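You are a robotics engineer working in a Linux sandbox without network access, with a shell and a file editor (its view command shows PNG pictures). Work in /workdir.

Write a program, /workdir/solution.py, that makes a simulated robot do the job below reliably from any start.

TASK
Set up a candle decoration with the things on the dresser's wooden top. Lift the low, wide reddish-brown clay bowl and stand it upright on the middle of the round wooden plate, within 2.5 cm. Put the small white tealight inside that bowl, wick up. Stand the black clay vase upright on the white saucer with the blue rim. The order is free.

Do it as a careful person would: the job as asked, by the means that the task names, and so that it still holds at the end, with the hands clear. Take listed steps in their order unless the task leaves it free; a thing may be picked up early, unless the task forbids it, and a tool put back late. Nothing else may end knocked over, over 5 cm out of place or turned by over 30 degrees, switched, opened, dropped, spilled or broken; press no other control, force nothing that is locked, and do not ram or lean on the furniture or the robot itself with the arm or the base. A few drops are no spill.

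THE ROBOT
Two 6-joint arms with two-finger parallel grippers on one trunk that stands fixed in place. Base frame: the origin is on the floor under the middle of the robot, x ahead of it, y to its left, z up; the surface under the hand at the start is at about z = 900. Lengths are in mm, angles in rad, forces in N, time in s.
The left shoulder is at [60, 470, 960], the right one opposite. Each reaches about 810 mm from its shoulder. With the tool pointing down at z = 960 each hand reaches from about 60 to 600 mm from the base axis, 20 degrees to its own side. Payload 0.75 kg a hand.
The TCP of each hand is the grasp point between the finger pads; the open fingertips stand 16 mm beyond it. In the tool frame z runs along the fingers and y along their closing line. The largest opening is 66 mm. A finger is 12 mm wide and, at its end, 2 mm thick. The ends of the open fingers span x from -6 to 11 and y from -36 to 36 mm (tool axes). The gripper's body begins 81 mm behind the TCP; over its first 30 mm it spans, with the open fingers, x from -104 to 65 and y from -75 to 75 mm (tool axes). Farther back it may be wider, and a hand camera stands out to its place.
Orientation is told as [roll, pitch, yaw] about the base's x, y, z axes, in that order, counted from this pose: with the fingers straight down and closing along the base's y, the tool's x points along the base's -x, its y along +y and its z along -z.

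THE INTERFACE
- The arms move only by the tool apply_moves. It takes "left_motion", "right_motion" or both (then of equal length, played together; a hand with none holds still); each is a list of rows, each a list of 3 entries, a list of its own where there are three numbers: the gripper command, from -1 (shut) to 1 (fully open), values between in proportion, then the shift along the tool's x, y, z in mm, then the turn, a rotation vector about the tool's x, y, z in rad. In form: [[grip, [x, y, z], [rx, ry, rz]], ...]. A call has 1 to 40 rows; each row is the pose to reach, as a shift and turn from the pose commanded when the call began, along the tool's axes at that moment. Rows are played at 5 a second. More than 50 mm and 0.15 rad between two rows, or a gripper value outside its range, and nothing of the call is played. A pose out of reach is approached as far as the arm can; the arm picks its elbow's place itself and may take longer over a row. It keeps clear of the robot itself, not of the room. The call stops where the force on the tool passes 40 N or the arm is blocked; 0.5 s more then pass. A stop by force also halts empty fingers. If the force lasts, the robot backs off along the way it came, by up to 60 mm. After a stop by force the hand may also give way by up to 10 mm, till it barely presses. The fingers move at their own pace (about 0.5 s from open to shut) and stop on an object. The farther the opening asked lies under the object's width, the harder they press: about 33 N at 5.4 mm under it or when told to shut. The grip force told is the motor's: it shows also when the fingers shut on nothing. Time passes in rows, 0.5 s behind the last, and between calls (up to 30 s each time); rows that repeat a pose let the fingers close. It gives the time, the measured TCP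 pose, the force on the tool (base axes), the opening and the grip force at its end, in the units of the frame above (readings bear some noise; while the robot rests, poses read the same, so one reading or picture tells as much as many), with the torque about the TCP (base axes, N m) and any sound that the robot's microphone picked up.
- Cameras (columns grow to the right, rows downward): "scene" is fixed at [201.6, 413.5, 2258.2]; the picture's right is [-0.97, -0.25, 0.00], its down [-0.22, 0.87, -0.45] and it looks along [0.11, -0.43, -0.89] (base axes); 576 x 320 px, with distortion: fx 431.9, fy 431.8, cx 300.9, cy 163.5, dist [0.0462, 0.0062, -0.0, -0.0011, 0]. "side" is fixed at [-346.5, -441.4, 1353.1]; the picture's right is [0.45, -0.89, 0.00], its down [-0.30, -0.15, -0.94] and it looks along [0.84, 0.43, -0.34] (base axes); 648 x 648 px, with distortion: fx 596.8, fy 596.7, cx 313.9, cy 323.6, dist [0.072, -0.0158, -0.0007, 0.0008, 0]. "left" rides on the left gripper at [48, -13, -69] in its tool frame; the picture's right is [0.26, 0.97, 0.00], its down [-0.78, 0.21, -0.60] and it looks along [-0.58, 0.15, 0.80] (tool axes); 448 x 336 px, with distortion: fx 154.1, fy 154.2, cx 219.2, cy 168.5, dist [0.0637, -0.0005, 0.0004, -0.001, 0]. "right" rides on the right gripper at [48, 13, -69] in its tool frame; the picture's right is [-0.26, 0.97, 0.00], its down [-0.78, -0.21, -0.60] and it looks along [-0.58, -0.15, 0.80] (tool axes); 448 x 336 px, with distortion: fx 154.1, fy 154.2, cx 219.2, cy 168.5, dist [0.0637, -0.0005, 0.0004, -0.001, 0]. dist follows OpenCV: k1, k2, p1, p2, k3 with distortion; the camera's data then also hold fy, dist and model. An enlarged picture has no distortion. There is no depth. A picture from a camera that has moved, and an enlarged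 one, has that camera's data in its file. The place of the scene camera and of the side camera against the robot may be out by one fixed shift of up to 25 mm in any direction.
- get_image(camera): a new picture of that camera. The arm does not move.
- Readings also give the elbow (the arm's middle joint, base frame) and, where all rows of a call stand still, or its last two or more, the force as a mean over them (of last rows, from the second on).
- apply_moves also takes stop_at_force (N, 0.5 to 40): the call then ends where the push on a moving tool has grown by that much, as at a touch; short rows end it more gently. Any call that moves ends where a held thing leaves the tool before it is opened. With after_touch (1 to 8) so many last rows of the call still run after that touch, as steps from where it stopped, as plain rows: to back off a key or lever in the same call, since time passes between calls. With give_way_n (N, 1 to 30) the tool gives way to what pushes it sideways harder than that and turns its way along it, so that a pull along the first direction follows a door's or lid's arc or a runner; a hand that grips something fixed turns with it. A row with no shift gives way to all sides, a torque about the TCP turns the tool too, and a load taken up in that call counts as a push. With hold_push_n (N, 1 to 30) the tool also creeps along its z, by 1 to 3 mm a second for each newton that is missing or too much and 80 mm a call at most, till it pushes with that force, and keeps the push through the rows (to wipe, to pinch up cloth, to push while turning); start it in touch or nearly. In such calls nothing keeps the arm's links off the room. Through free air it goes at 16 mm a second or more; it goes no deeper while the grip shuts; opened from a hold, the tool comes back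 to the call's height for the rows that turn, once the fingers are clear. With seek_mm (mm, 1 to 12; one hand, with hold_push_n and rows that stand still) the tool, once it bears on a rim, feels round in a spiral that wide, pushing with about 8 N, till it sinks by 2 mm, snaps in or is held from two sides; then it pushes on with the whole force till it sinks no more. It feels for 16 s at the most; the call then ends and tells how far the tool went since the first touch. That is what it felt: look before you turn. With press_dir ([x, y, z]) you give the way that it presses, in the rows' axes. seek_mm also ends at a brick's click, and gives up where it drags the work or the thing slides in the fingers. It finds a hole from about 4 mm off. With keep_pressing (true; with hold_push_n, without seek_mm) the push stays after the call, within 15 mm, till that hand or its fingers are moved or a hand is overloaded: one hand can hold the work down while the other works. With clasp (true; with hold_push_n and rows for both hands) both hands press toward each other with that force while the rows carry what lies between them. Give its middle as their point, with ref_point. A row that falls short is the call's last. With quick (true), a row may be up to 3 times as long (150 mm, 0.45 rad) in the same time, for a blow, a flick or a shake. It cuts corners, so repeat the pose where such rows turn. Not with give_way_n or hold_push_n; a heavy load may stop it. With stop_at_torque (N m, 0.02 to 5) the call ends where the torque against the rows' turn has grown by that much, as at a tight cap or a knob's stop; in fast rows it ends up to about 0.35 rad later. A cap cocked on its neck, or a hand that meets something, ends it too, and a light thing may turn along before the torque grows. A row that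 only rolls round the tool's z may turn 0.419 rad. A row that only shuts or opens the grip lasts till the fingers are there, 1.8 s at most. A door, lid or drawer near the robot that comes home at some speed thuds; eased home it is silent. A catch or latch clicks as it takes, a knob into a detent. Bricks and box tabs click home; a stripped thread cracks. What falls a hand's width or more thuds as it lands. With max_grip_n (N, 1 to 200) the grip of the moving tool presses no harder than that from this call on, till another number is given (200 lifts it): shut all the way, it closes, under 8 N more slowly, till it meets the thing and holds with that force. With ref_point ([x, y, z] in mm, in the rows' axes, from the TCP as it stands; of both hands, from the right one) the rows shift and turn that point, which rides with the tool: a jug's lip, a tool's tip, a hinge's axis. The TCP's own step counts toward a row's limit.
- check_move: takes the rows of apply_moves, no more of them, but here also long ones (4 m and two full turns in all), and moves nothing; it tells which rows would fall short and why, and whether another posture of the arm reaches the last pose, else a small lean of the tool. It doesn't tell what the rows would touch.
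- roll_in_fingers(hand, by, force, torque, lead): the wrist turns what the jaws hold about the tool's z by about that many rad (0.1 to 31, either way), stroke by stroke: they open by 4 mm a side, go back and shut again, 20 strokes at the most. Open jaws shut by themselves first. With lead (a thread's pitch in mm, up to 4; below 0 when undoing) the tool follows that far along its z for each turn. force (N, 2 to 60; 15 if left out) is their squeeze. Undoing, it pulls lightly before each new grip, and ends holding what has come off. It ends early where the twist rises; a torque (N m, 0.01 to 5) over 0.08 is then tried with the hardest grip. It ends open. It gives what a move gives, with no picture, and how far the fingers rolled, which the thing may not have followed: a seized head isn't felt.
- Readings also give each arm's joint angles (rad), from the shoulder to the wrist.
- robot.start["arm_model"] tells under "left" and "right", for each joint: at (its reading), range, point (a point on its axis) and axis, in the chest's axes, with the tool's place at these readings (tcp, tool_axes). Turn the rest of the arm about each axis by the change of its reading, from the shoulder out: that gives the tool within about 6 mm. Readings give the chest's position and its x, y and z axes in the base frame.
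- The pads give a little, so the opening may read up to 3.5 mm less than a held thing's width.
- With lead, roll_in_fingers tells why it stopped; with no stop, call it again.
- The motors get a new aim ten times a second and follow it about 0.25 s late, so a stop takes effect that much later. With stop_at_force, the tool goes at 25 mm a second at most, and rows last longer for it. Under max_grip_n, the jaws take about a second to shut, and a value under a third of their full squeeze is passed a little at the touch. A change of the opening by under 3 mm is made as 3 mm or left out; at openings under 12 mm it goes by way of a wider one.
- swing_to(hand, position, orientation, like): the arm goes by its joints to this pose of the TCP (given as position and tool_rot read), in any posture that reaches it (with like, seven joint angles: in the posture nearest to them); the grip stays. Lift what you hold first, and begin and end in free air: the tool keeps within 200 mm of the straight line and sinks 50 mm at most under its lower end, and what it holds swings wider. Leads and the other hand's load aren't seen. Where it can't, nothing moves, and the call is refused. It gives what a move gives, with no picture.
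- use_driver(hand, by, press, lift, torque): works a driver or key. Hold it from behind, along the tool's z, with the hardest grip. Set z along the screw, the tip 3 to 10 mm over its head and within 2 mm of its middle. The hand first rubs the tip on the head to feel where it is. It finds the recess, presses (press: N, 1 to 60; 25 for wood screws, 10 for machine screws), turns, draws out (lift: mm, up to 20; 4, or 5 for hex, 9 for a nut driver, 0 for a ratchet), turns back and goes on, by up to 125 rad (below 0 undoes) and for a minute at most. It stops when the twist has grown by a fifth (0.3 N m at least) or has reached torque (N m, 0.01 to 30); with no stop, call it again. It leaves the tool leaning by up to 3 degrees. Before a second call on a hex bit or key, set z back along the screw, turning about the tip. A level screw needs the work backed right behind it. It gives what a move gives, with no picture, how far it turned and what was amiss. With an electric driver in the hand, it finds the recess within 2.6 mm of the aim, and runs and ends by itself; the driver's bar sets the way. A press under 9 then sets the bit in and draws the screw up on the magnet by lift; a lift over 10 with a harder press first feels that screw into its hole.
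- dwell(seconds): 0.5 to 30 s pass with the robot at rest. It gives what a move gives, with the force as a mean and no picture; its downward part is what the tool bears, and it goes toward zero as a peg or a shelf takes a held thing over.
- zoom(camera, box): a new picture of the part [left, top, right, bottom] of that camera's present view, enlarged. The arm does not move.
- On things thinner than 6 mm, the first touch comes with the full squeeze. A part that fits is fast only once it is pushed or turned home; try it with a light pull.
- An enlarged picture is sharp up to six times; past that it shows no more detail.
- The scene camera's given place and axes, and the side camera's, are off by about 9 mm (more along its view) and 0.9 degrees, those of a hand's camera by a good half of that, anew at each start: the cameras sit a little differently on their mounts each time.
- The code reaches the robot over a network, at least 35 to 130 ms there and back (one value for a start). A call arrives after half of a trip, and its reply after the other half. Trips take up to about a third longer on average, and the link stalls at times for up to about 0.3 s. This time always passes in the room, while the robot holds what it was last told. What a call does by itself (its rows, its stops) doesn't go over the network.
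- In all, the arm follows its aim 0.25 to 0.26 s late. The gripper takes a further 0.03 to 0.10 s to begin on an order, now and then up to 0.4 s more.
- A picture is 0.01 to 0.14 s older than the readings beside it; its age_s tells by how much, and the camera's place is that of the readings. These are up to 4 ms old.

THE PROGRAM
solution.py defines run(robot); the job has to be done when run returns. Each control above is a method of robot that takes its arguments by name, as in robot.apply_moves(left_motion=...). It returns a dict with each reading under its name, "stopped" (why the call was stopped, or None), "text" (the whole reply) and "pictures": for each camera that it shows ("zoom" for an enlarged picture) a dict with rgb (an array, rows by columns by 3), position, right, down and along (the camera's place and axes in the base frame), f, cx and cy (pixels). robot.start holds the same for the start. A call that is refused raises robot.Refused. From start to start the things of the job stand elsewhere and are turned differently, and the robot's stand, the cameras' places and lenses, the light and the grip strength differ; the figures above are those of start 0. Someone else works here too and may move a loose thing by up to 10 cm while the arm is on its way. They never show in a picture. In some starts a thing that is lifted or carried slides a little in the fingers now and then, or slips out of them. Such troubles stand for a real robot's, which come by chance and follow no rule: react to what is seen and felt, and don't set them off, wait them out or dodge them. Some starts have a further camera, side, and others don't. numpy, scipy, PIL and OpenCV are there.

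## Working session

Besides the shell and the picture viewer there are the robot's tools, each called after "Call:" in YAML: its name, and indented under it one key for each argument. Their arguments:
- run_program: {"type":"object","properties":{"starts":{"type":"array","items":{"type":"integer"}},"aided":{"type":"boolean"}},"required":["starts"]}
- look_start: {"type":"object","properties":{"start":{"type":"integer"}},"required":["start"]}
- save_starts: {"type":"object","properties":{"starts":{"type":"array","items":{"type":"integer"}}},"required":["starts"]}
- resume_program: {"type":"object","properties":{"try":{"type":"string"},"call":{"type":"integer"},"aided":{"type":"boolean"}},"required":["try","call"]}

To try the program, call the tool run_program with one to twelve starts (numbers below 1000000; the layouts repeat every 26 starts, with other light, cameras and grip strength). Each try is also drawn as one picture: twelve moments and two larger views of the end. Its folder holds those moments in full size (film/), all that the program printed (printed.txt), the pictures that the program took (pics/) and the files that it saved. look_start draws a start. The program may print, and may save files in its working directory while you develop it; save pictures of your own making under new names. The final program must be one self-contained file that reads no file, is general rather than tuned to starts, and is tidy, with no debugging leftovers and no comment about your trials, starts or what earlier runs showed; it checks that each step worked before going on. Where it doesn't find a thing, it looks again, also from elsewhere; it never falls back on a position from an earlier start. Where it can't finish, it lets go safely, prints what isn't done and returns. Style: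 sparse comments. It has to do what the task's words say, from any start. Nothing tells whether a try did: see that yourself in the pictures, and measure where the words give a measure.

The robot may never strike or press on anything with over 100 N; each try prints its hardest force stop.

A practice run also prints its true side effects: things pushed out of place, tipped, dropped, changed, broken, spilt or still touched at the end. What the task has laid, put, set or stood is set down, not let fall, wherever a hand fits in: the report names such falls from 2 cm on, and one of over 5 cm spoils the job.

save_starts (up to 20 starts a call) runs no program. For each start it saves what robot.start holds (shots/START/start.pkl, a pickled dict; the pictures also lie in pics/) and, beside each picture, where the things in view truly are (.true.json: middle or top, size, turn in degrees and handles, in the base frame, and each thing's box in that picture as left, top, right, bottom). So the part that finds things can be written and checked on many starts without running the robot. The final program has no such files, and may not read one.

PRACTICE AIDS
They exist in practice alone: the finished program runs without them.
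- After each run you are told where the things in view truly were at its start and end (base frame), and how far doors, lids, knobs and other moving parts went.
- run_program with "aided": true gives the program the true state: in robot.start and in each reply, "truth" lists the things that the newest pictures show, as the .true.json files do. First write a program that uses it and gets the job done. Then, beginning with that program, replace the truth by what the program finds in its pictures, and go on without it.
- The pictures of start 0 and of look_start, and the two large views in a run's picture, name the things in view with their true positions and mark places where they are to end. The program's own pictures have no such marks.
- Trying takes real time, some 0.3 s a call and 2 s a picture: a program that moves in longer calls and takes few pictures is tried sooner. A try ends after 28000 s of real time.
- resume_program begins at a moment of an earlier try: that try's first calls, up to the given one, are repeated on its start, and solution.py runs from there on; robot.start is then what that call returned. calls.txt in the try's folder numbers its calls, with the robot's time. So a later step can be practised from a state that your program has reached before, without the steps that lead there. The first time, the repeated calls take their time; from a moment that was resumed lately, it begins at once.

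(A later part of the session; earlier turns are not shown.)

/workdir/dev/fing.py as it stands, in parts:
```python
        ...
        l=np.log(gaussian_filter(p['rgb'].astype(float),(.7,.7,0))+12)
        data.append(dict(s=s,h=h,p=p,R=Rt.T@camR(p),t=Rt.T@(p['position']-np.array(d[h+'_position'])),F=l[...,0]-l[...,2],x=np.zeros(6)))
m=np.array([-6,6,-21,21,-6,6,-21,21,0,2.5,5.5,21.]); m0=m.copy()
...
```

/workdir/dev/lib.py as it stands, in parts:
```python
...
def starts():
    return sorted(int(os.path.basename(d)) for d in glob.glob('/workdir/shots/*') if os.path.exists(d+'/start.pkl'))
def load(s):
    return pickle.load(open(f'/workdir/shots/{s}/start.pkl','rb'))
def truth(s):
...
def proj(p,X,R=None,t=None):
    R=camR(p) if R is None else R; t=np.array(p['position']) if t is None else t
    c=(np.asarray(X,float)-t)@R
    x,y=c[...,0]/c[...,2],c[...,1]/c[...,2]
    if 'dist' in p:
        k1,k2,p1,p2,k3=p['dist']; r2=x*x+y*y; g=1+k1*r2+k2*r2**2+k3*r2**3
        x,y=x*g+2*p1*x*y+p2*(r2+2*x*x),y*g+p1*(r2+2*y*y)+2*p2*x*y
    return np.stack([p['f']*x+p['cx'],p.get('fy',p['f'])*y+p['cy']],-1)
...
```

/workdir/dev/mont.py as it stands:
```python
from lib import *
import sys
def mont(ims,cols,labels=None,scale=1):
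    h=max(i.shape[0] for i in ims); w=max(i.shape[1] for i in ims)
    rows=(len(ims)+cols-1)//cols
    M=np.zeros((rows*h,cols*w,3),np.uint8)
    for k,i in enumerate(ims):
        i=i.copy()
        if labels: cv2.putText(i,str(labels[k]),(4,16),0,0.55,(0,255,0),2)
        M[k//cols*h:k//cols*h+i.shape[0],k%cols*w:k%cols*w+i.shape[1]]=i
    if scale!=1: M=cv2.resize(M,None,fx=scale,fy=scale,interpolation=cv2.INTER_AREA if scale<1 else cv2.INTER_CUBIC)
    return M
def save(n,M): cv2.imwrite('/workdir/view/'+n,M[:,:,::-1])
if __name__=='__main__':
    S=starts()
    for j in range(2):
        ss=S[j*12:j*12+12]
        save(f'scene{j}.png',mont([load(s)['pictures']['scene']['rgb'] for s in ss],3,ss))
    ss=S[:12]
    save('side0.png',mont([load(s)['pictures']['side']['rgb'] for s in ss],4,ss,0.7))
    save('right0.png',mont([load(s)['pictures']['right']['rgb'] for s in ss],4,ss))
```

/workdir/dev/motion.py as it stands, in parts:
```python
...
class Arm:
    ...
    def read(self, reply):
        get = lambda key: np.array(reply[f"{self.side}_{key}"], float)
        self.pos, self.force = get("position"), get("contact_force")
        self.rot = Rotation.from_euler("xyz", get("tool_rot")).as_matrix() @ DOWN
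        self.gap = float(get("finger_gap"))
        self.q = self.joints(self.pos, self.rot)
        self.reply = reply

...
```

View /workdir/view/a.png

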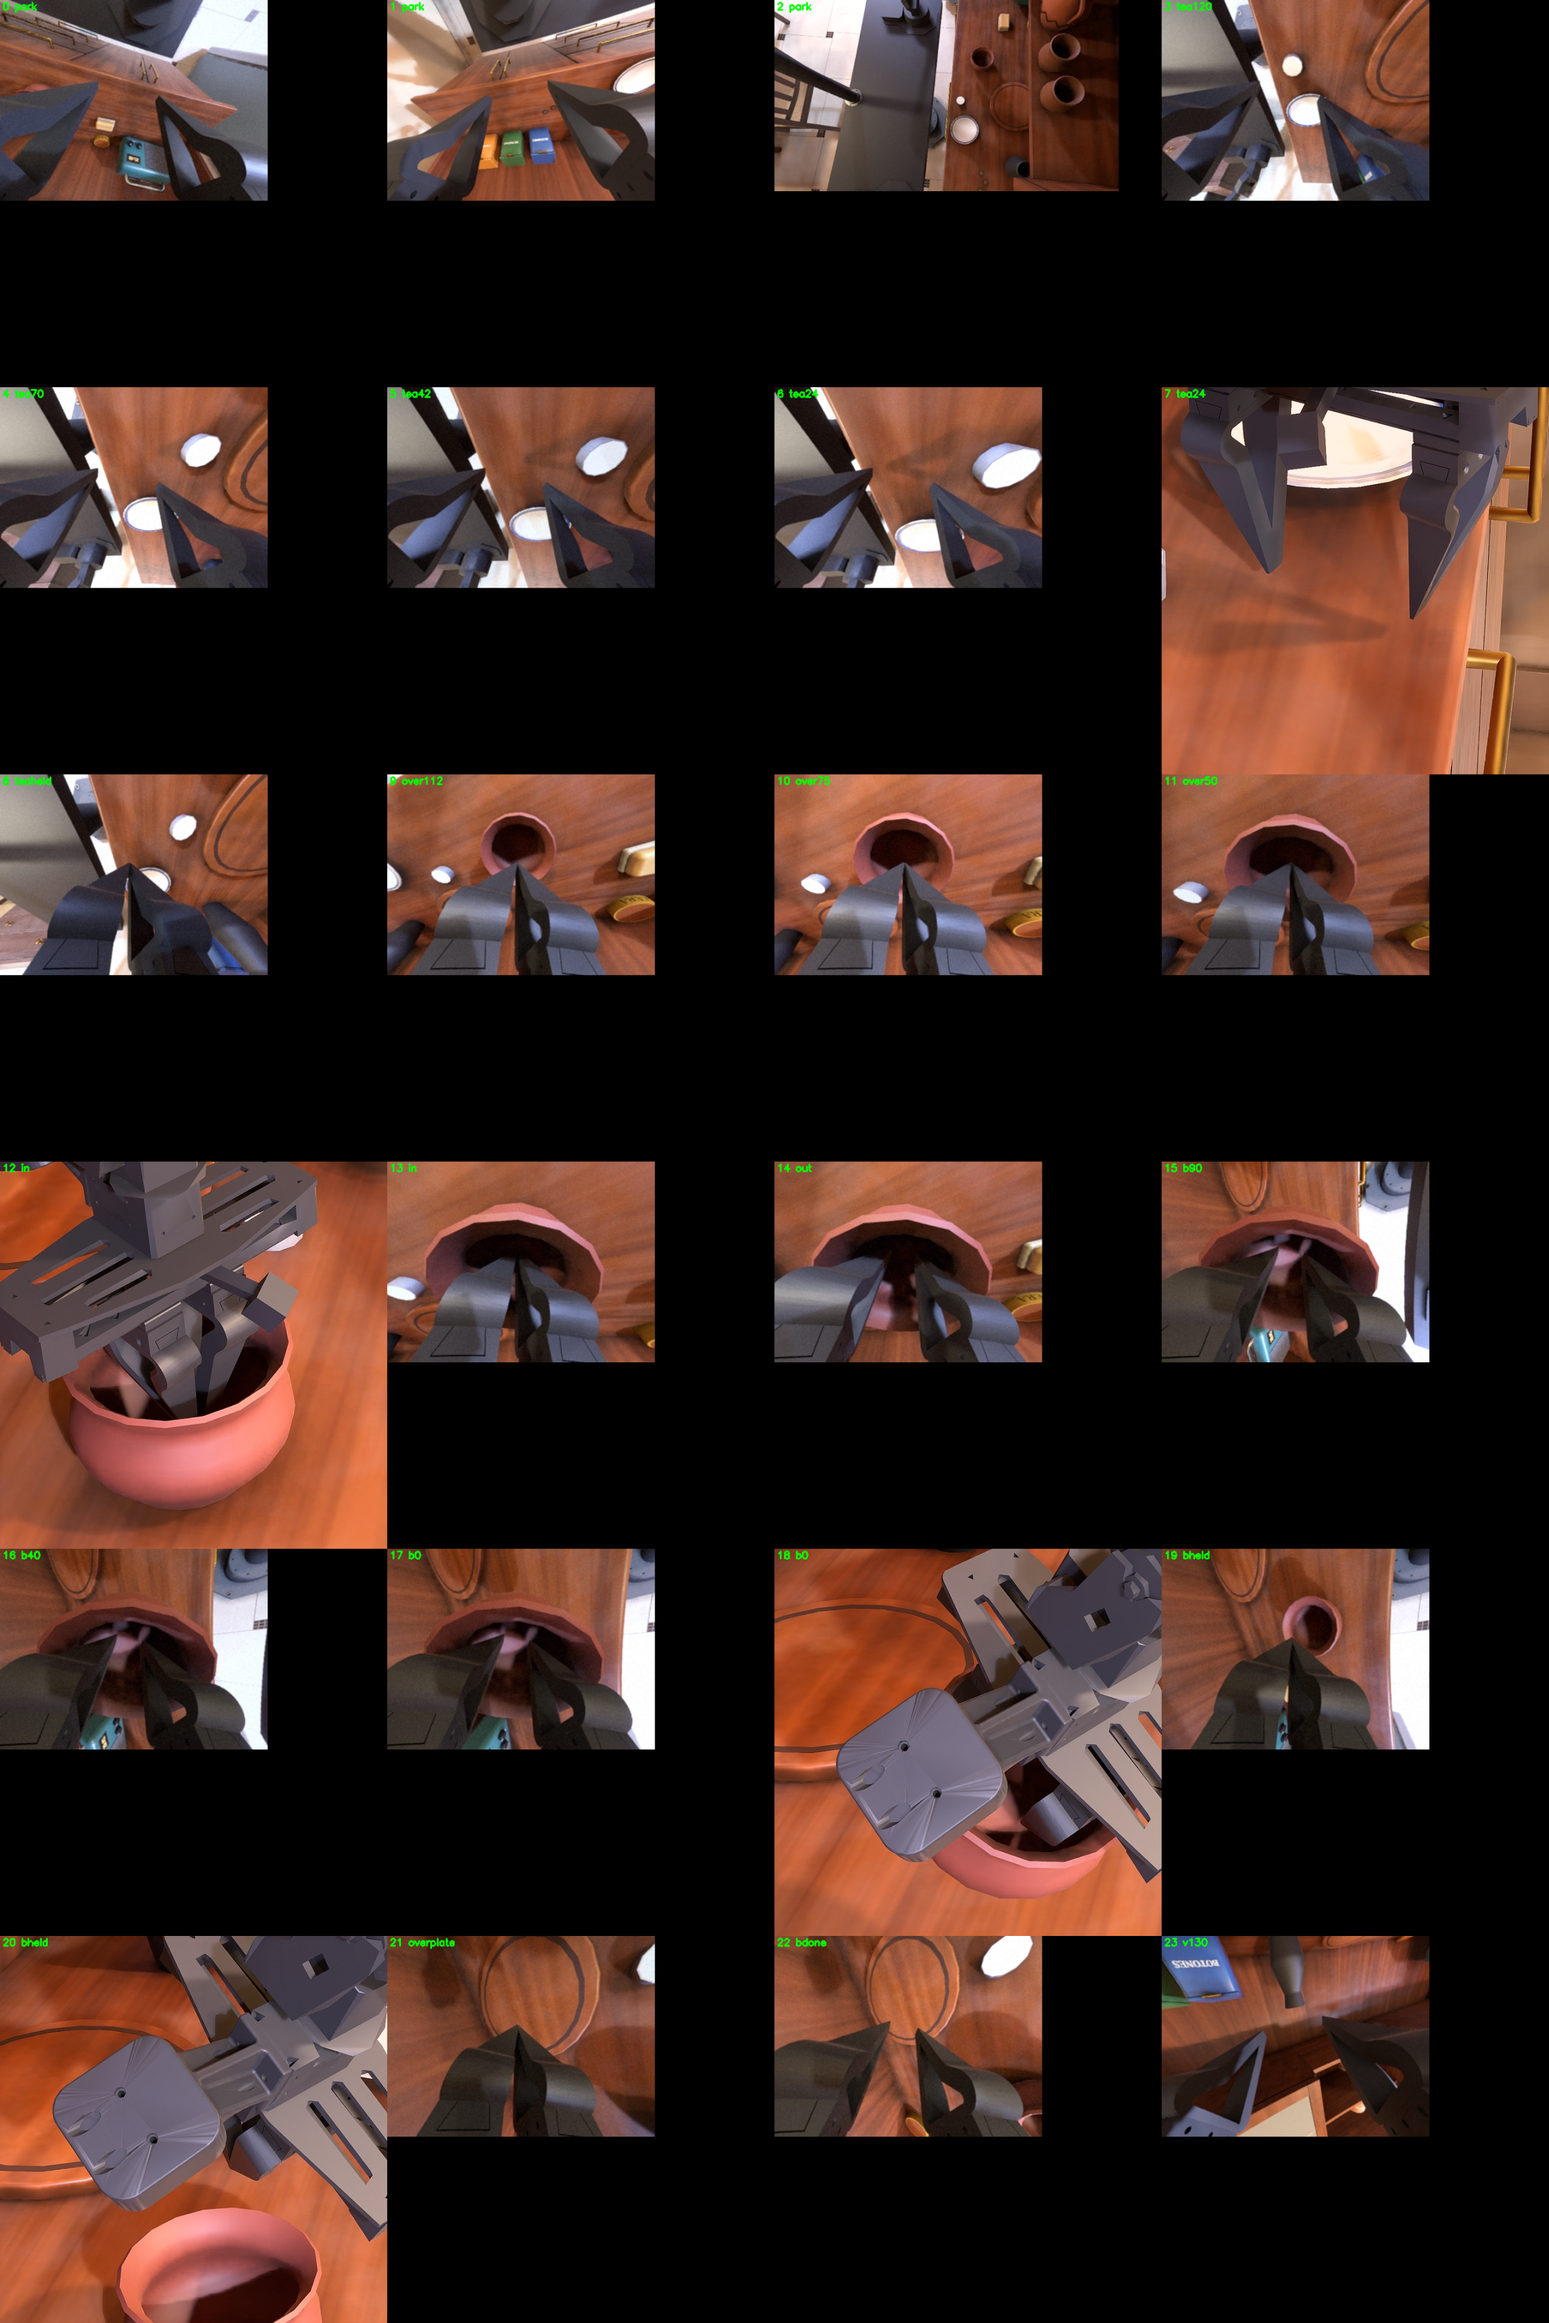

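```bash
cd /workdir/dev; cat > crop.py <<'E'
from mont import *
S=starts(); ims=[]
for s in S[:26]:
    d=load(s); p=d['pictures']['scene']
    X,Y=np.meshgrid(np.arange(240,720,2.),np.arange(-640,420,2.),indexing='ij')
    u=proj(p,np.stack([X,Y,X*0+905],-1)).astype(np.float32)
    ims.append(cv2.remap(p['rgb'],u[...,0],u[...,1],cv2.INTER_CUBIC)[::-1,::-1])
save('a.png',mont(ims,3,S[:26],1))
E
python crop.py
```

```text
(no output)
```

View /workdir/view/a.png

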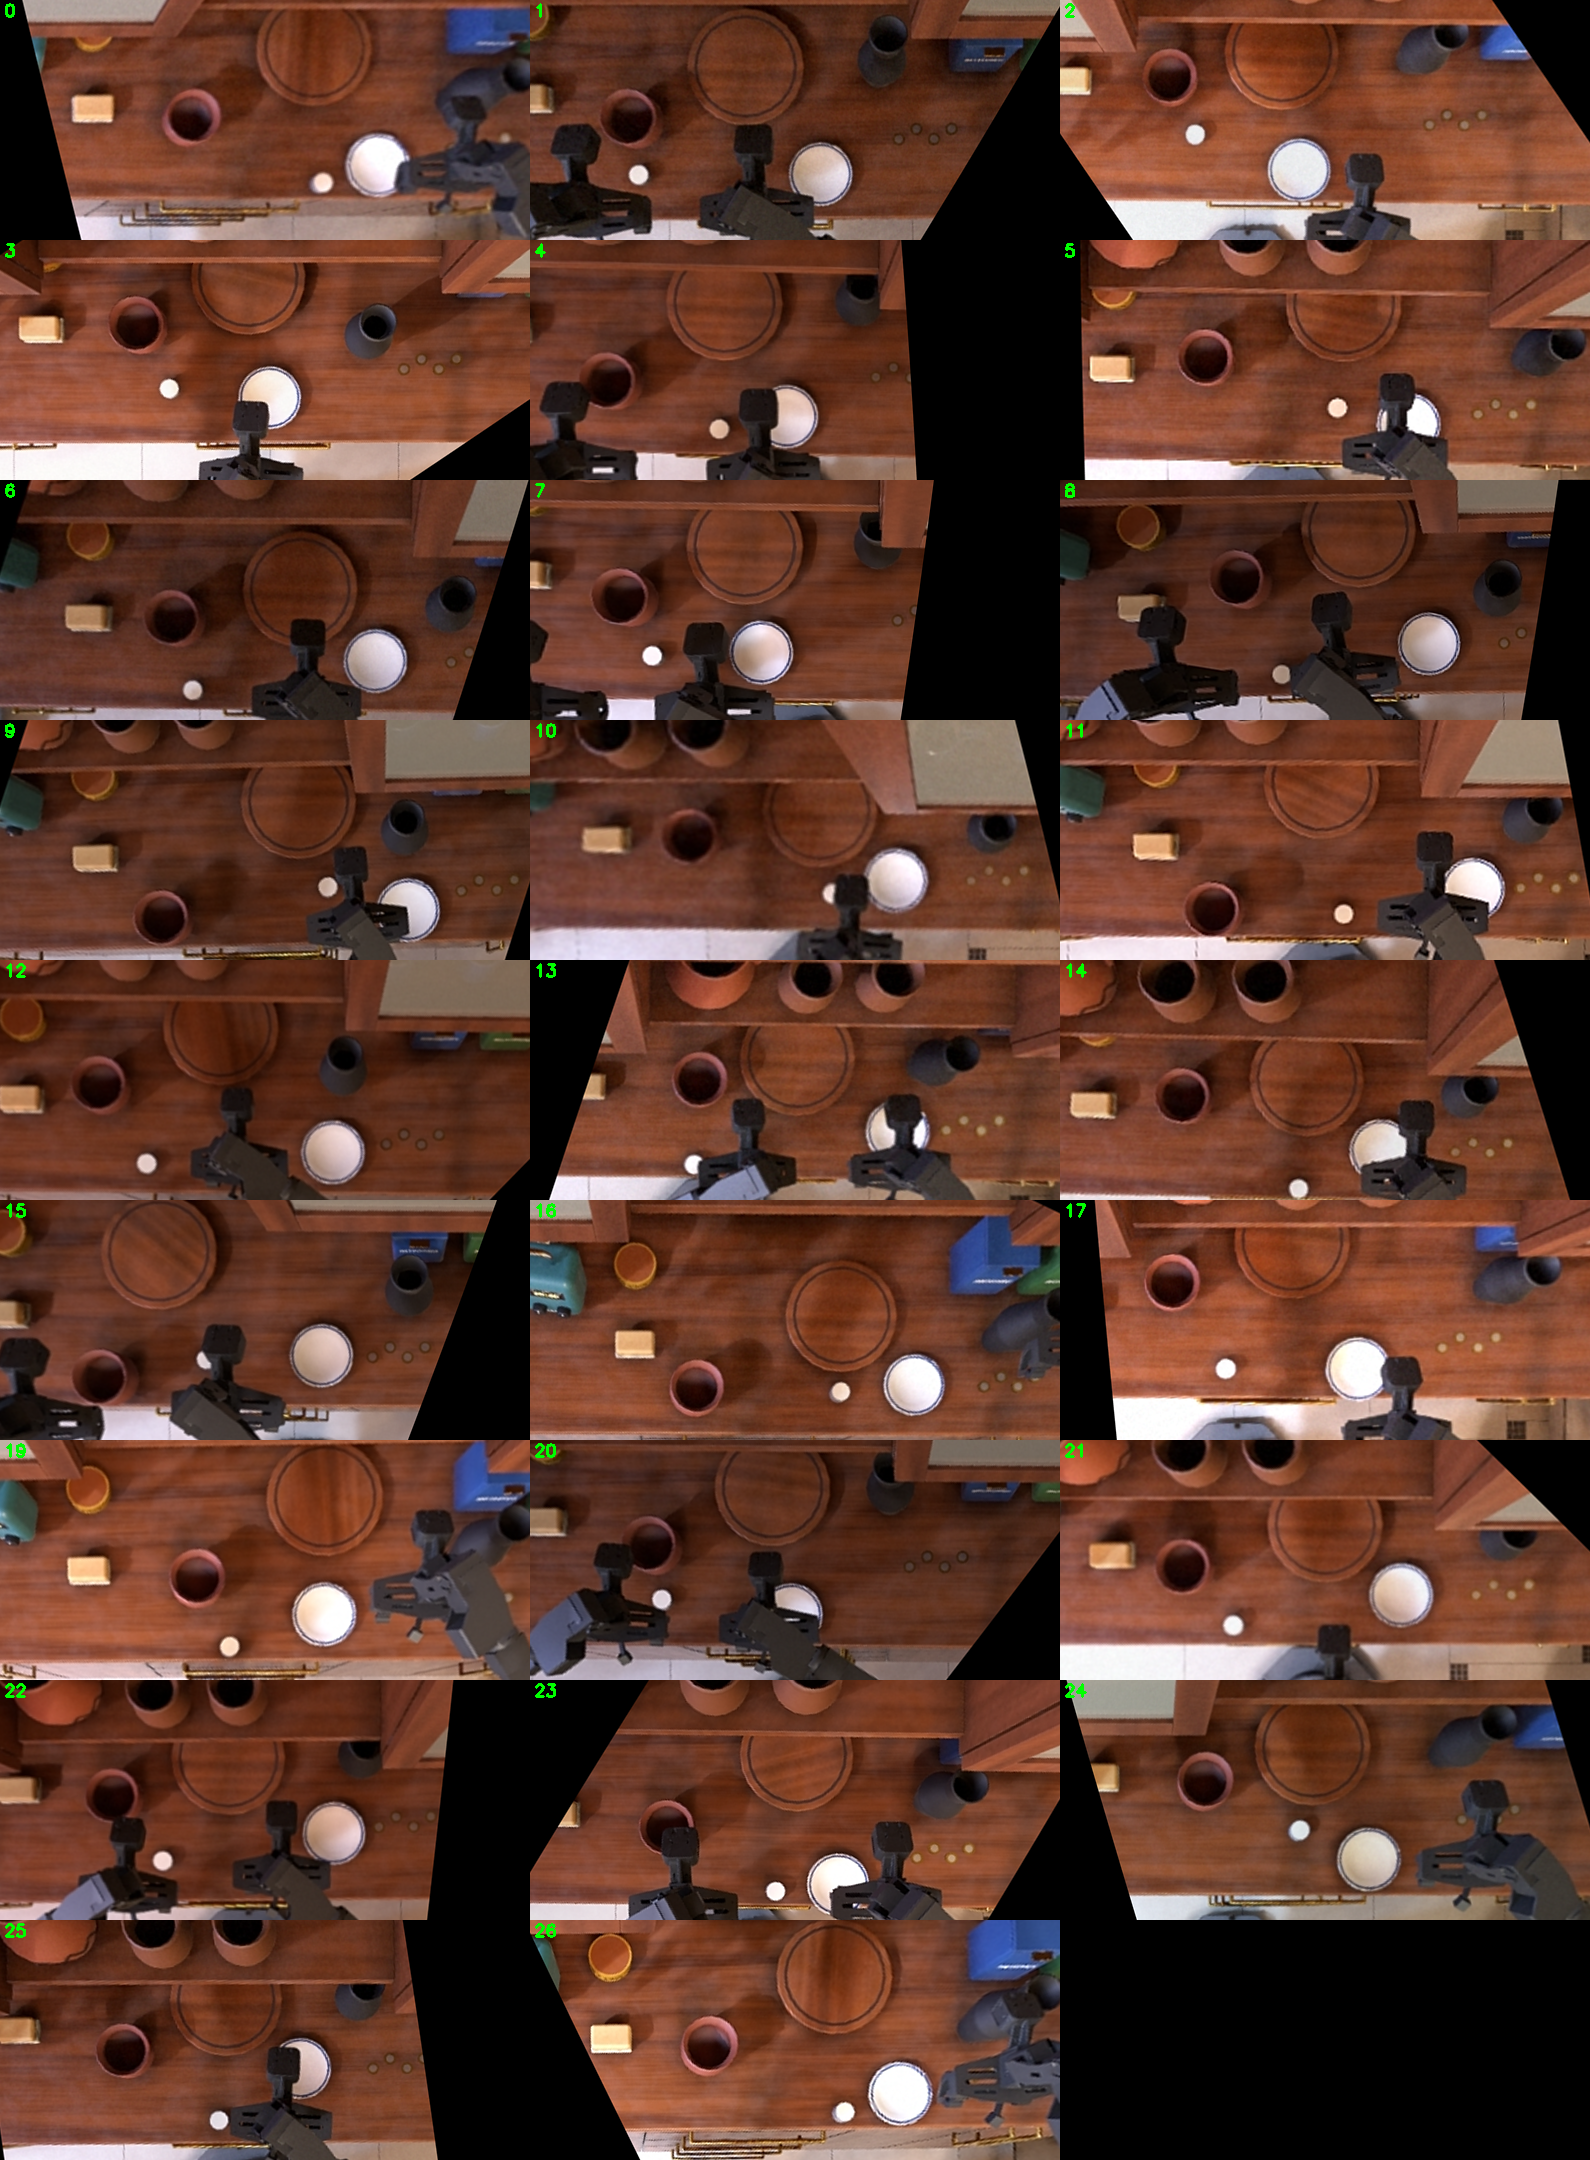

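```bash
cd /workdir/dev; cat > head.py <<'E'
import cv2
import numpy as np
from scipy.spatial.transform import Rotation

TOP = 900.0
UP = np.array([0.0, 0.0, 1.0])
DOWN = np.diag([-1.0, 1.0, -1.0])


def turn(v):
    return Rotation.from_rotvec(v).as_matrix()


def rotvec(R):
    return Rotation.from_matrix(R).as_rotvec()


def norm(v):
    return float(np.linalg.norm(v))


def unit(v):
    return v / np.linalg.norm(v, axis=-1, keepdims=True)

E
cat > vision.py <<'E'

# Weights on the logarithms of red, green and blue.
WHITE, GREY, PINK, DARK = (0, 0, 1), (-1, 0, 1), (0.65, -1.65, 1), (-1, 0, 0)


class Shape:
    """A round thing: its (radius, height) profile, and the colour step along its outline or painted ring."""

    def __init__(self, profile, colour, step, ring=None):
        self.profile = np.array(profile, float)
        self.radius, self.height = self.profile.max(0)
        self.colour, self.step, self.ring = colour, step, ring

    def contour(self, eye, count):
        """Edge points seen from eye, their tangents, and the directions in which the colour fades."""
        if self.ring:
            inner, outer, z = self.ring
            a = np.linspace(0, 2 * np.pi, count, endpoint=False)
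            out = np.c_[np.cos(a), np.sin(a), 0 * a]
            return (np.r_[inner * out, outer * out] + z * UP, np.tile(np.cross(UP, out), (2, 1)), np.r_[-out, out])
        r, z = np.r_[[[0, 0]], self.profile, [[0, self.height]]].T
        lean = np.diff(r) / np.maximum(np.diff(z), 1e-6)
        graze = np.arccos(np.clip((r[:-1] + lean * (eye[2] - z[:-1])) / (norm(eye[:2]) + 1e-6), -1, 1))
        path = np.c_[np.repeat(r, 2)[1:-1], np.repeat(z, 2)[1:-1], np.repeat(graze, 2)]
        d = np.diff(path, axis=0)
        on_rim = (path[1:, 2] % np.pi > 0) | (d[:, 2] != 0)
        lengths = (np.hypot(d[:, 0], d[:, 1]) + path[1:, 0] * abs(d[:, 2])) * on_rim
        ends = np.cumsum(lengths)
        s = (np.arange(count // 2) + 0.5) * ends[-1] / (count // 2)
        i = np.searchsorted(ends, s)
        u = 1 - (ends[i] - s) / lengths[i]
        pr, pz, pa = (path[i] + (u[:, None] + [[[0]], [[1e-3]]]) * d[i]).transpose(2, 0, 1)
        a = np.arctan2(eye[1], eye[0]) + np.c_[pa, -pa]
        X, ahead = np.stack([np.tile(pr, 2) * np.cos(a), np.tile(pr, 2) * np.sin(a), np.tile(pz, 2)], -1)
        T, ray = unit(ahead - X), unit(X - eye)
        N = unit(np.cross(ray, T))
        N *= np.sign(np.sum(N * (X - self.height / 2 * UP), 1))[:, None]
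        Q = X[:, None] + ray[:, None] * np.arange(-150, 150, 3.0)[:, None]
        wall = np.interp(Q[..., 2], *self.profile.T[::-1], left=0, right=0)
        free = (np.hypot(Q[..., 0], Q[..., 1]) > wall - 0.5).all(1)
        return X[free], T[free], N[free]


SHAPES = {
    "tealight": Shape([(19, 0), (19, 16)], WHITE, 0.8),
    "saucer": Shape([(40, 0), (62, 16)], WHITE, 0.6),
    "plate": Shape([(114, 0), (114, 16)], DARK, 0.2, ring=(94.7, 100.5, 16)),
    "bowl": Shape([(34, 0), (50.5, 20.7), (53, 28.3), (51.9, 38.2), (46.5, 50.3), (52.2, 66.5)], PINK, 0.15),
    "vase": Shape([(27, 0), (45.5, 78), (25.3, 148), (31, 186)], GREY, 0.4),
}


class View:
    """One picture with its camera."""

    def __init__(self, picture):
        self.eye = np.array(picture["position"], float)
        self.axes = np.array([picture[k] for k in ("right", "down", "along")], float).T
        self.f = np.array([picture["f"], picture.get("fy", picture["f"])])
        self.centre = np.array([picture["cx"], picture["cy"]])
        self.dist = picture.get("dist", [0] * 5)
        self.logs = np.log(cv2.GaussianBlur(np.float32(picture["rgb"]), (0, 0), 0.7) + 10)
        self.hidden = np.zeros(self.logs.shape[:2], np.uint8)

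    def project(self, X):
        c = (X - self.eye) @ self.axes
        depth = np.maximum(c[..., 2], 0.2 * np.hypot(c[..., 0], c[..., 1]) + 1e-6)
        x, y = c[..., 0] / depth, c[..., 1] / depth
        k1, k2, p1, p2, _ = self.dist
        r2 = np.minimum(x * x + y * y, 3.5)
        gain = 1 + r2 * (k1 + k2 * r2) + 2 * (p1 * y + p2 * x)
        return np.stack([x * gain + p2 * r2, y * gain + p1 * r2], -1) * self.f + self.centre

    def hide(self, X):
        cv2.fillConvexPoly(self.hidden, cv2.convexHull(np.int32(np.round(self.project(X)))), 1)

    def channel(self, colour):
        return np.where(self.hidden, np.float32("nan"), self.logs @ np.float32(colour))

    def sample(self, channel, X):
        uv = np.float32(self.project(X))
        return cv2.remap(channel, uv, None, cv2.INTER_LINEAR, borderValue=float("nan"))

    def pixel(self, p):
        return norm(p - self.eye) / self.f[0]

    def search(self, shape, low, high, heights):
        """The best few places for the foot of shape within a rectangle."""
        channel = self.channel(shape.colour)
        step = 3.0 if shape.ring else 4.0
        x, y = np.meshgrid(*[np.arange(a, b, step) for a, b in zip(low, high)], indexing="ij")
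        places = np.stack([np.c_[x.ravel(), y.ravel(), np.full(x.size, z)] for z in heights]).reshape(-1, 3)
        eyes = self.eye - places
        away, bearing = np.hypot(*eyes.T[:2]), np.arctan2(eyes[:, 1], eyes[:, 0])
        group = np.round(np.arctan2(eyes[:, 2], away) / 0.06)
        scores = np.zeros(len(places))
        for g in np.unique(group):
            k = np.flatnonzero(group == g)
            X, _, N = shape.contour(np.array([away[k].mean(), 0, eyes[k, 2].mean()]), 36)
            reach = max(2.8, self.pixel(places[k[0]]))
            for part in np.array_split(k, len(k) // 4000 + 1):
                spin = turn(np.outer(bearing[part], UP)).transpose(0, 2, 1)
                inside, outside = (self.sample(channel, places[part, None] + (X + s * N) @ spin) for s in (-reach, reach))
                gain = np.clip((inside - outside) / shape.step, -1, 1)
                scores[part] = np.nansum(gain, 1) / (0.6 * np.isfinite(gain).sum(1) + 0.4 * len(X))
        best = []
        for _ in range(3):
            best.append(places[scores.argmax()])
            scores[np.linalg.norm(places - best[-1], axis=1) < 30] = -1
        return best

    def align(self, contour, colour, step, place, axes, slack, reach=7.0):
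        """Moves and turns a model till its contour lies on the picture's edges.

        Gives the place, the axes, the share of the contour in view and the share of that which fits."""
        channel, change = self.channel(colour), np.zeros(6)
        pixel = self.pixel(place)
        half = max(1.2 * pixel, 1.2)
        prior = np.diag(1 / np.square(slack))
        for width in reach * np.array([1, 0.7, 0.5, 0.35, 0.25, 0.25]) + pixel:
            p, R = place + change[:3], turn(change[3:]) @ axes
            X, T, N = (A @ R.T for A in contour((self.eye - p) @ R))
            s = np.arange(-(width // (half / 4)) - 6, width // (half / 4) + 7) * half / 4
            line = self.sample(channel, (p + X)[:, None] + s[:, None] * N[:, None])
            kernel = np.r_[1, 1, 1, 0.8, 0.5, 0.2, 0, -0.2, -0.5, -0.8, -1, -1, -1] / 4.5
            edge = np.lib.stride_tricks.sliding_window_view(line, 13, 1) @ kernel
            visible = np.isfinite(edge[:, edge.shape[1] // 2])
            edge = np.nan_to_num(edge)
            strength = edge.max(1)
            peak = np.maximum(edge - 0.7 * strength[:, None], 0) * (abs(np.arange(edge.shape[1]) - edge.argmax(1)[:, None]) < 6)
            offset = peak @ s[6:-6] / (peak.sum(1) + 1e-9)
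            good = visible & (strength > 0.4 * step)
            m = unit(np.cross(p + X + offset[:, None] * N - self.eye, T))
            J, miss = np.c_[m, np.cross(X, m)], offset * np.sum(m * N, 1)
            sigma, move = max(width / 4, 0.6), np.zeros(6)
            for _ in range(5):
                w = good * np.minimum(strength / step, 1) / (sigma ** 2 + (miss - J @ move) ** 2)
                w /= 1 + np.square((miss - J @ move) / (3 * sigma))
                move = np.linalg.solve(J.T @ (w[:, None] * J) / 4 + prior, J.T @ (w * miss) / 4 - prior @ change)
            change += move
        fits = good & (abs(miss - J @ move) < 1.2 + 0.4 * pixel)
        self.debug = p + X, fits, visible
        return place + change[:3], turn(change[3:]) @ axes, visible.mean(), fits.sum() / max(visible.sum(), 1)

    def fit(self, shape, place, height=12.0, lean=0.03, axes=np.eye(3)):
        slack = [30, 30, height, lean, lean, 1e-4]
        return self.align(lambda eye: shape.contour(eye, 120), shape.colour, shape.step, place, axes, slack)
E
cat > V.py <<'E'
exec(open('/workdir/dev/head.py').read()+open('/workdir/dev/vision.py').read())
E
cat > t_scene.py <<'E'
from mont import *
from V import *
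import time
np.set_printoptions(precision=2,suppress=True,linewidth=200)
N={'tealight':'tealight','saucer':'saucer','plate':'wooden plate','bowl':'clay bowl','vase':'black clay vase'}
for s in starts():
    d=load(s); T=truth(s); v=View(d['pictures']['scene']); out='%2d'%s; t0=time.time()
    for n,sh in SHAPES.items():
        res=[v.fit(sh,c,height=2,lean=.001) for c in v.search(sh,(270,-680),(720,340),[TOP])]
        t=np.array(T[N[n]]['centre'][:2]) if N[n] in T else np.zeros(2)
        res.sort(key=lambda r:-r[2]*r[3]); b=res[0]; o=max([r[2]*r[3] for r in res if norm(r[0]-b[0])>25]+[0])
        out+=' | %s %3d %.2f %.2f/%.2f'%(n[0],norm(b[0][:2]-t),b[2],b[3],o)
    print(out,'%.1f'%(time.time()-t0))
E
python t_scene.py
```

```text
 0 | t  29 1.00 1.00/0.81 | s  22 1.00 0.81/0.47 | p  25 1.00 0.48/0.18 | b  26 1.00 0.70/0.40 | v  29 1.00 0.70/0.42 1.2
 1 | t  40 1.00 0.90/0.49 | s  33 1.00 0.59/0.47 | p  37 1.00 0.74/0.25 | b 464 1.00 0.43/0.36 | v  34 1.00 0.99/0.36 1.1
 2 | t  22 1.00 1.00/0.51 | s  21 1.00 0.81/0.40 | p  24 1.00 0.57/0.22 | b  24 1.00 0.72/0.27 | v  24 1.00 0.78/0.37 1.2
 3 | t  12 1.00 1.00/0.58 | s  11 1.00 0.78/0.35 | p  12 1.00 0.57/0.23 | b  13 1.00 0.57/0.37 | v  12 1.00 1.00/0.29 1.1
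 4 | t  37 1.00 1.00/0.61 | s  32 1.00 0.56/0.39 | p  34 1.00 0.56/0.18 | b  64 1.00 0.45/0.35 | v  28 1.00 0.74/0.34 1.1
 5 | t   6 1.00 1.00/0.51 | s   4 1.00 0.41/0.40 | p   8 1.00 0.31/0.20 | b  22 1.00 0.43/0.37 | v   1 1.00 0.76/0.56 1.1
 6 | t  24 1.00 1.00/0.54 | s  28 1.00 0.59/0.34 | p  28 1.00 0.66/0.24 | b   3 1.00 0.43/0.38 | v  30 1.00 0.96/0.30 1.1
 7 | t  44 1.00 0.75/0.61 | s  34 1.00 0.61/0.41 | p  37 1.00 0.70/0.19 | b  64 1.00 0.36/0.30 | v  31 1.00 0.74/0.39 1.1
 8 | t  33 1.00 0.72/0.59 | s  33 1.00 0.96/0.37 | p  29 1.00 0.44/0.20 | b  31 1.00 0.48/0.31 | v  32 1.00 0.98/0.34 1.1
 9 | t   4 1.00 1.00/0.60 | s   6 1.00 0.60/0.37 | p   8 1.00 0.47/0.20 | b   9 1.00 0.46/0.28 | v   7 1.00 1.00/0.41 1.1
10 | t  21 1.00 0.66/0.46 | s  22 1.00 0.88/0.52 | p  19 1.00 0.31/0.23 | b  23 1.00 0.56/0.40 | v  21 1.00 0.70/0.36 1.1
11 | t  19 1.00 1.00/0.47 | s  21 1.00 0.66/0.38 | p  18 1.00 0.40/0.20 | b  18 1.00 0.74/0.39 | v  21 1.00 0.79/0.46 1.2
12 | t  15 1.00 1.00/0.52 | s  22 1.00 0.59/0.38 | p  16 1.00 0.44/0.22 | b 467 1.00 0.39/0.38 | v  18 1.00 0.94/0.41 1.1
13 | t  22 1.00 0.84/0.49 | s 340 1.00 0.44/0.39 | p  23 1.00 0.46/0.19 | b  27 1.00 0.62/0.22 | v  24 1.00 0.70/0.51 1.1
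14 | t  31 1.00 1.00/0.66 | s 397 1.00 0.78/0.75 | p  31 1.00 0.41/0.26 | b 261 1.00 0.63/0.41 | v  35 1.00 0.68/0.55 1.0
15 | t 479 1.00 0.64/0.63 | s  37 1.00 0.67/0.27 | p  38 1.00 0.65/0.20 | b  38 1.00 0.46/0.42 | v  34 1.00 0.80/0.38 1.2
16 | t  29 1.00 1.00/0.46 | s  36 1.00 1.00/0.35 | p  35 1.00 0.36/0.22 | b  23 1.00 0.86/0.38 | v 887 1.00 0.51/0.49 1.2
17 | t   4 1.00 0.96/0.65 | s   5 1.00 0.60/0.35 | p  10 1.00 0.37/0.20 | b   9 1.00 0.63/0.26 | v  13 1.00 0.77/0.35 1.2
19 | t  34 1.00 1.00/0.70 | s  31 1.00 0.60/0.38 | p  35 1.00 0.59/0.19 | b  33 1.00 0.48/0.35 | v  41 1.00 0.62/0.50 1.1
20 | t  42 1.00 0.96/0.47 | s  39 1.00 0.44/0.40 | p  39 1.00 0.51/0.28 | b  61 1.00 0.41/0.27 | v  37 1.00 0.76/0.48 1.1
21 | t  21 1.00 1.00/0.47 | s  21 1.00 0.71/0.37 | p  22 1.00 0.40/0.16 | b  12 1.00 0.78/0.33 | v  21 1.00 0.64/0.58 1.0
22 | t  10 1.00 1.00/0.57 | s  12 1.00 0.75/0.37 | p  13 1.00 0.36/0.26 | b  19 1.00 0.50/0.48 | v 299 1.00 0.50/0.48 1.1
23 | t   3 1.00 1.00/0.47 | s   4 1.00 0.70/0.29 | p   5 1.00 0.50/0.21 | b   2 1.00 0.61/0.26 | v   6 1.00 0.78/0.47 1.1
24 | t  38 1.00 1.00/0.39 | s  34 1.00 0.64/0.46 | p  41 1.00 0.69/0.22 | b  40 1.00 0.52/0.37 | v  42 1.00 0.71/0.34 1.2
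25 | t  14 1.00 1.00/0.58 | s  18 1.00 0.68/0.53 | p  15 1.00 0.38/0.23 | b  16 1.00 0.52/0.48 | v  21 1.00 0.57/0.55 1.1
26 | t  20 1.00 1.00/0.71 | s  17 1.00 0.75/0.42 | p  17 1.00 0.76/0.21 | b  17 1.00 0.74/0.33 | v  16 1.00 0.71/0.33 1.2
27 | t  34 1.00 0.72/0.57 | s  33 1.00 1.00/0.28 | p  33 1.00 0.55/0.19 | b  35 1.00 0.52/0.35 | v  33 0.59 0.68/0.31 1.1
28 | t  33 1.00 1.00/0.58 | s  37 1.00 0.68/0.52 | p  34 1.00 0.70/0.21 | b  33 1.00 0.93/0.33 | v  35 1.00 0.87/0.49 1.2
29 | t  23 1.00 1.00/0.46 | s  18 1.00 0.80/0.28 | p  24 1.00 0.51/0.23 | b  23 1.00 0.82/0.33 | v  21 1.00 0.85/0.35 1.1
30 | t  28 1.00 1.00/0.51 | s  28 1.00 0.86/0.29 | p  25 1.00 0.33/0.19 | b  32 1.00 0.54/0.35 | v  28 1.00 0.74/0.42 1.1
31 | t  24 1.00 1.00/0.44 | s  24 1.00 0.53/0.34 | p  25 1.00 0.63/0.19 | b  26 1.00 0.52/0.30 | v  24 1.00 0.90/0.34 1.1
32 | t   5 1.00 1.00/0.64 | s 413 1.00 0.39/0.37 | p   5 1.00 0.47/0.24 | b 537 1.00 0.46/0.33 | v   6 1.00 0.91/0.39 1.1
33 | t  21 1.00 0.90/0.43 | s 511 1.00 0.46/0.35 | p  20 1.00 0.47/0.23 | b  19 1.00 0.67/0.36 | v  25 1.00 0.87/0.31 1.1
34 | t  23 1.00 1.00/0.62 | s  31 1.00 0.56/0.46 | p  29 1.00 0.35/0.20 | b  25 1.00 0.50/0.35 | v  32 1.00 0.94/0.30 1.1
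35 | t  18 1.00 1.00/0.64 | s  14 1.00 0.75/0.41 | p  16 1.00 0.40/0.15 | b  16 1.00 0.79/0.41 | v  17 1.00 0.81/0.26 1.2
36 | t  42 1.00 1.00/0.39 | s  41 1.00 0.88/0.26 | p  41 1.00 0.51/0.23 | b  40 1.00 0.67/0.37 | v  39 1.00 0.66/0.34 1.1
37 | t  24 1.00 1.00/0.41 | s  29 1.00 0.44/0.23 | p  23 1.00 0.44/0.12 | b  17 1.00 0.61/0.26 | v  28 0.86 0.90/0.37 1.1
38 | t  38 1.00 1.00/0.57 | s  38 1.00 0.57/0.42 | p  34 1.00 0.42/0.23 | b 437 1.00 0.43/0.35 | v  34 1.00 1.00/0.34 1.1
39 | t  22 1.00 0.82/0.52 | s  24 1.00 0.58/0.39 | p  18 1.00 0.56/0.24 | b  15 1.00 0.54/0.26 | v  20 1.00 0.88/0.39 1.1
```

```bash
cd /workdir/dev; cat > t_col.py <<'E'
from mont import *
from V import *
np.set_printoptions(precision=2,suppress=True,linewidth=200)
N={'tealight':'tealight','saucer':'saucer','plate':'wooden plate','bowl':'clay bowl','vase':'black clay vase'}
ims=[]
for s in starts():
    d=load(s); T=truth(s); v=View(d['pictures']['scene']); out='%2d'%s
    offs=[]
    for n in ('tealight','saucer','plate','vase'):
        if N[n] not in T: continue
        t=np.array(T[N[n]]['centre'][:2]); sh=SHAPES[n]
        r=v.fit(sh,v.search(sh,t-50,t+50,[TOP])[0],height=2,lean=.001); offs.append(r[0][:2]-t)
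    off=np.median(offs,0)
    X,Y=np.meshgrid(np.arange(340,600,10.),np.arange(-400,300,10.)); G=np.stack([X,Y,X*0+TOP],-1)
    f=lambda P:(lambda l:np.nanmedian(np.stack([l[0],l[0]-l[1],l[1]-l[2]],-1).reshape(-1,3),0))([v.sample(v.channel(c),P) for c in np.eye(3)])
    w=f(G); out+=' wood %s'%w
    for n in ('tealight','bowl','vase'):
        if N[n] not in T: continue
        p=np.r_[T[N[n]]['centre'][:2]+off,TOP]; X,_,Nn=SHAPES[n].contour(v.eye-p,60)
        out+=' %s %s'%(n[0],f((p+X-Nn*(5 if n=='bowl' else 8))[None]))
    p=np.r_[T[N['bowl']]['centre'][:2]+off,TOP]; X,_,Nn=SHAPES['bowl'].contour(v.eye-p,60)
    out+=' bin %s'%f((p+X-Nn*28)[None])
    print(out)
    u=v.project(p+30*UP).astype(int); h=int(90/v.pixel(p)); sl=np.s_[max(0,u[1]-h):u[1]+h,max(0,u[0]-h):u[0]+h]
    a=cv2.resize(d['pictures']['scene']['rgb'][sl],(130,130),interpolation=cv2.INTER_CUBIC)
    c=v.channel(PINK)[sl]; b=cv2.resize(np.uint8(np.clip((c-np.median(c))*400+100,0,255)),(130,130),interpolation=cv2.INTER_CUBIC)
    ims+=[np.hstack([a,np.dstack([b]*3)])]
save('a.png',mont(ims,6,starts()))
E
python t_col.py
```

```text
 0 wood [4.85 0.57 0.32] t [5.56 0.12 0.03] b [5.03 0.56 0.06] v [ 3.97  0.16 -0.14] bin [3.95 0.75 0.06]
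 1 wood [4.62 0.57 0.37] t [5.48 0.06 0.01] b [4.53 0.64 0.27] v [3.89 0.19 0.1 ] bin [3.75 0.73 0.1 ]
 2 wood [5.01 0.57 0.37] t [ 5.51  0.   -0.01] b [5.05 0.6  0.2 ] v [ 4.37  0.15 -0.04] bin [3.74 0.78 0.17]
 3 wood [4.99 0.56 0.33] t [5.56 0.02 0.02] b [4.87 0.68 0.26] v [ 4.35  0.12 -0.09] bin [3.65 0.81 0.14]
 4 wood [4.68 0.59 0.36] t [5.42 0.2  0.13] b [4.67 0.64 0.29] v [4.   0.21 0.08] bin [3.7  0.75 0.08]
 5 wood [4.86 0.57 0.34] t [5.57 0.13 0.1 ] b [4.88 0.61 0.27] v [ 4.12  0.18 -0.09] bin [3.68 0.92 0.1 ]
 6 wood [4.5  0.57 0.32] t [5.31 0.11 0.03] b [4.46 0.59 0.2 ] v [ 3.95  0.13 -0.08] bin [3.37 0.72 0.09]
 7 wood [4.7  0.56 0.31] t [ 5.53  0.04 -0.01] b [4.51 0.6  0.2 ] v [4.02 0.21 0.11] bin [3.8  0.74 0.11]
 8 wood [4.44 0.55 0.29] t [5.15 0.15 0.1 ] b [4.29 0.66 0.23] v [3.89 0.18 0.02] bin [3.34 0.66 0.06]
 9 wood [4.55 0.55 0.33] t [5.34 0.13 0.06] b [4.34 0.66 0.28] v [ 3.95  0.12 -0.03] bin [3.59 0.76 0.13]
10 wood [4.71 0.55 0.28] t [4.82 0.13 0.03] b [4.4  0.64 0.23] v [4.18 0.21 0.05] bin [3.69 0.74 0.17]
11 wood [4.79 0.59 0.34] t [5.53 0.16 0.13] b [4.63 0.66 0.25] v [ 4.33  0.14 -0.06] bin [3.73 0.93 0.09]
12 wood [4.5  0.63 0.4 ] t [5.45 0.11 0.02] b [4.62 0.64 0.25] v [4.07 0.2  0.02] bin [3.52 0.8  0.1 ]
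13 wood [4.78 0.55 0.33] t [ 5.57  0.02 -0.01] b [4.92 0.53 0.11] v [ 3.78  0.21 -0.01] bin [3.47 0.81 0.04]
14 wood [4.76 0.6  0.36] t [5.47 0.05 0.02] b [4.83 0.59 0.2 ] v [4.26 0.17 0.  ] bin [3.53 0.88 0.14]
15 wood [4.69 0.55 0.29] t [ 4.54  0.07 -0.02] b [4.51 0.62 0.18] v [3.92 0.17 0.03] bin [4.06 0.69 0.12]
16 wood [4.8  0.58 0.38] t [5.48 0.14 0.07] b [4.85 0.56 0.21] v [ 4.08  0.1  -0.09] bin [4.11 0.78 0.22]
17 wood [5.09 0.58 0.36] t [ 5.58  0.   -0.  ] b [5.14 0.58 0.12] v [ 4.37  0.19 -0.05] bin [3.95 0.93 0.1 ]
19 wood [4.95 0.58 0.35] t [5.57 0.13 0.12] b [5.06 0.57 0.16] v [ 4.08  0.13 -0.01] bin [4.   0.84 0.19]
20 wood [4.48 0.54 0.31] t [ 5.44  0.06 -0.03] b [4.53 0.57 0.17] v [3.8 0.2 0.1] bin [3.46 0.71 0.06]
21 wood [4.89 0.57 0.32] t [ 5.54  0.02 -0.  ] b [4.8  0.63 0.19] v [4.38 0.21 0.11] bin [3.71 0.84 0.13]
22 wood [4.67 0.62 0.35] t [5.54 0.12 0.02] b [4.55 0.68 0.22] v [4.1  0.41 0.22] bin [3.5  0.79 0.12]
23 wood [4.78 0.58 0.34] t [5.58 0.03 0.01] b [4.89 0.51 0.09] v [ 4.2   0.18 -0.06] bin [3.71 0.53 0.07]
24 wood [4.74 0.51 0.36] t [ 5.43 -0.03 -0.01] b [4.98 0.49 0.11] v [ 3.88  0.1  -0.06] bin [3.61 0.73 0.07]
25 wood [4.74 0.57 0.33] t [ 5.47  0.04 -0.03] b [4.78 0.56 0.14] v [4.26 0.26 0.15] bin [3.57 0.79 0.16]
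26 wood [4.99 0.54 0.34] t [5.58 0.   0.  ] b [5.2  0.5  0.08] v [ 4.17  0.1  -0.09] bin [4.08 0.65 0.13]
27 wood [4.53 0.55 0.29] t [ 5.45  0.06 -0.02] b [4.53 0.64 0.18] v [3.87 0.18 0.04] bin [3.43 0.69 0.12]
28 wood [4.73 0.58 0.38] t [5.58 0.03 0.01] b [4.84 0.64 0.2 ] v [ 3.94  0.15 -0.09] bin [3.6  0.68 0.14]
29 wood [4.94 0.57 0.31] t [5.56 0.04 0.02] b [4.97 0.6  0.14] v [ 4.2   0.15 -0.09] bin [3.55 0.78 0.08]
30 wood [5.09 0.57 0.37] t [5.58 0.01 0.05] b [5.16 0.49 0.12] v [4.43 0.19 0.  ] bin [4.09 0.5  0.12]
31 wood [4.92 0.52 0.31] t [ 5.51 -0.    0.05] b [4.95 0.6  0.23] v [ 4.17  0.1  -0.07] bin [3.75 0.88 0.16]
32 wood [4.97 0.58 0.32] t [5.58 0.03 0.07] b [4.87 0.66 0.24] v [ 4.14  0.16 -0.07] bin [3.77 0.91 0.16]
33 wood [5.01 0.57 0.36] t [5.54 0.04 0.03] b [5.12 0.57 0.2 ] v [4.27 0.21 0.08] bin [3.92 0.79 0.22]
34 wood [4.71 0.54 0.29] t [5.34 0.14 0.1 ] b [4.62 0.63 0.25] v [ 4.19  0.14 -0.09] bin [3.55 0.78 0.1 ]
35 wood [4.76 0.56 0.35] t [5.49 0.11 0.05] b [4.95 0.52 0.09] v [ 4.03  0.14 -0.09] bin [3.68 0.83 0.12]
36 wood [5.   0.56 0.33] t [5.58 0.06 0.09] b [4.89 0.62 0.15] v [ 4.48  0.14 -0.08] bin [3.71 0.84 0.15]
37 wood [4.57 0.61 0.39] t [5.35 0.2  0.15] b [4.37 0.69 0.31] v [ 4.09  0.16 -0.05] bin [3.58 0.76 0.09]
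38 wood [4.47 0.6  0.37] t [ 5.41  0.09 -0.01] b [4.56 0.6  0.18] v [ 3.8   0.17 -0.01] bin [3.43 0.74 0.11]
39 wood [4.47 0.57 0.33] t [5.01 0.13 0.02] b [4.69 0.65 0.21] v [3.98 0.19 0.08] bin [3.53 0.83 0.06]
```

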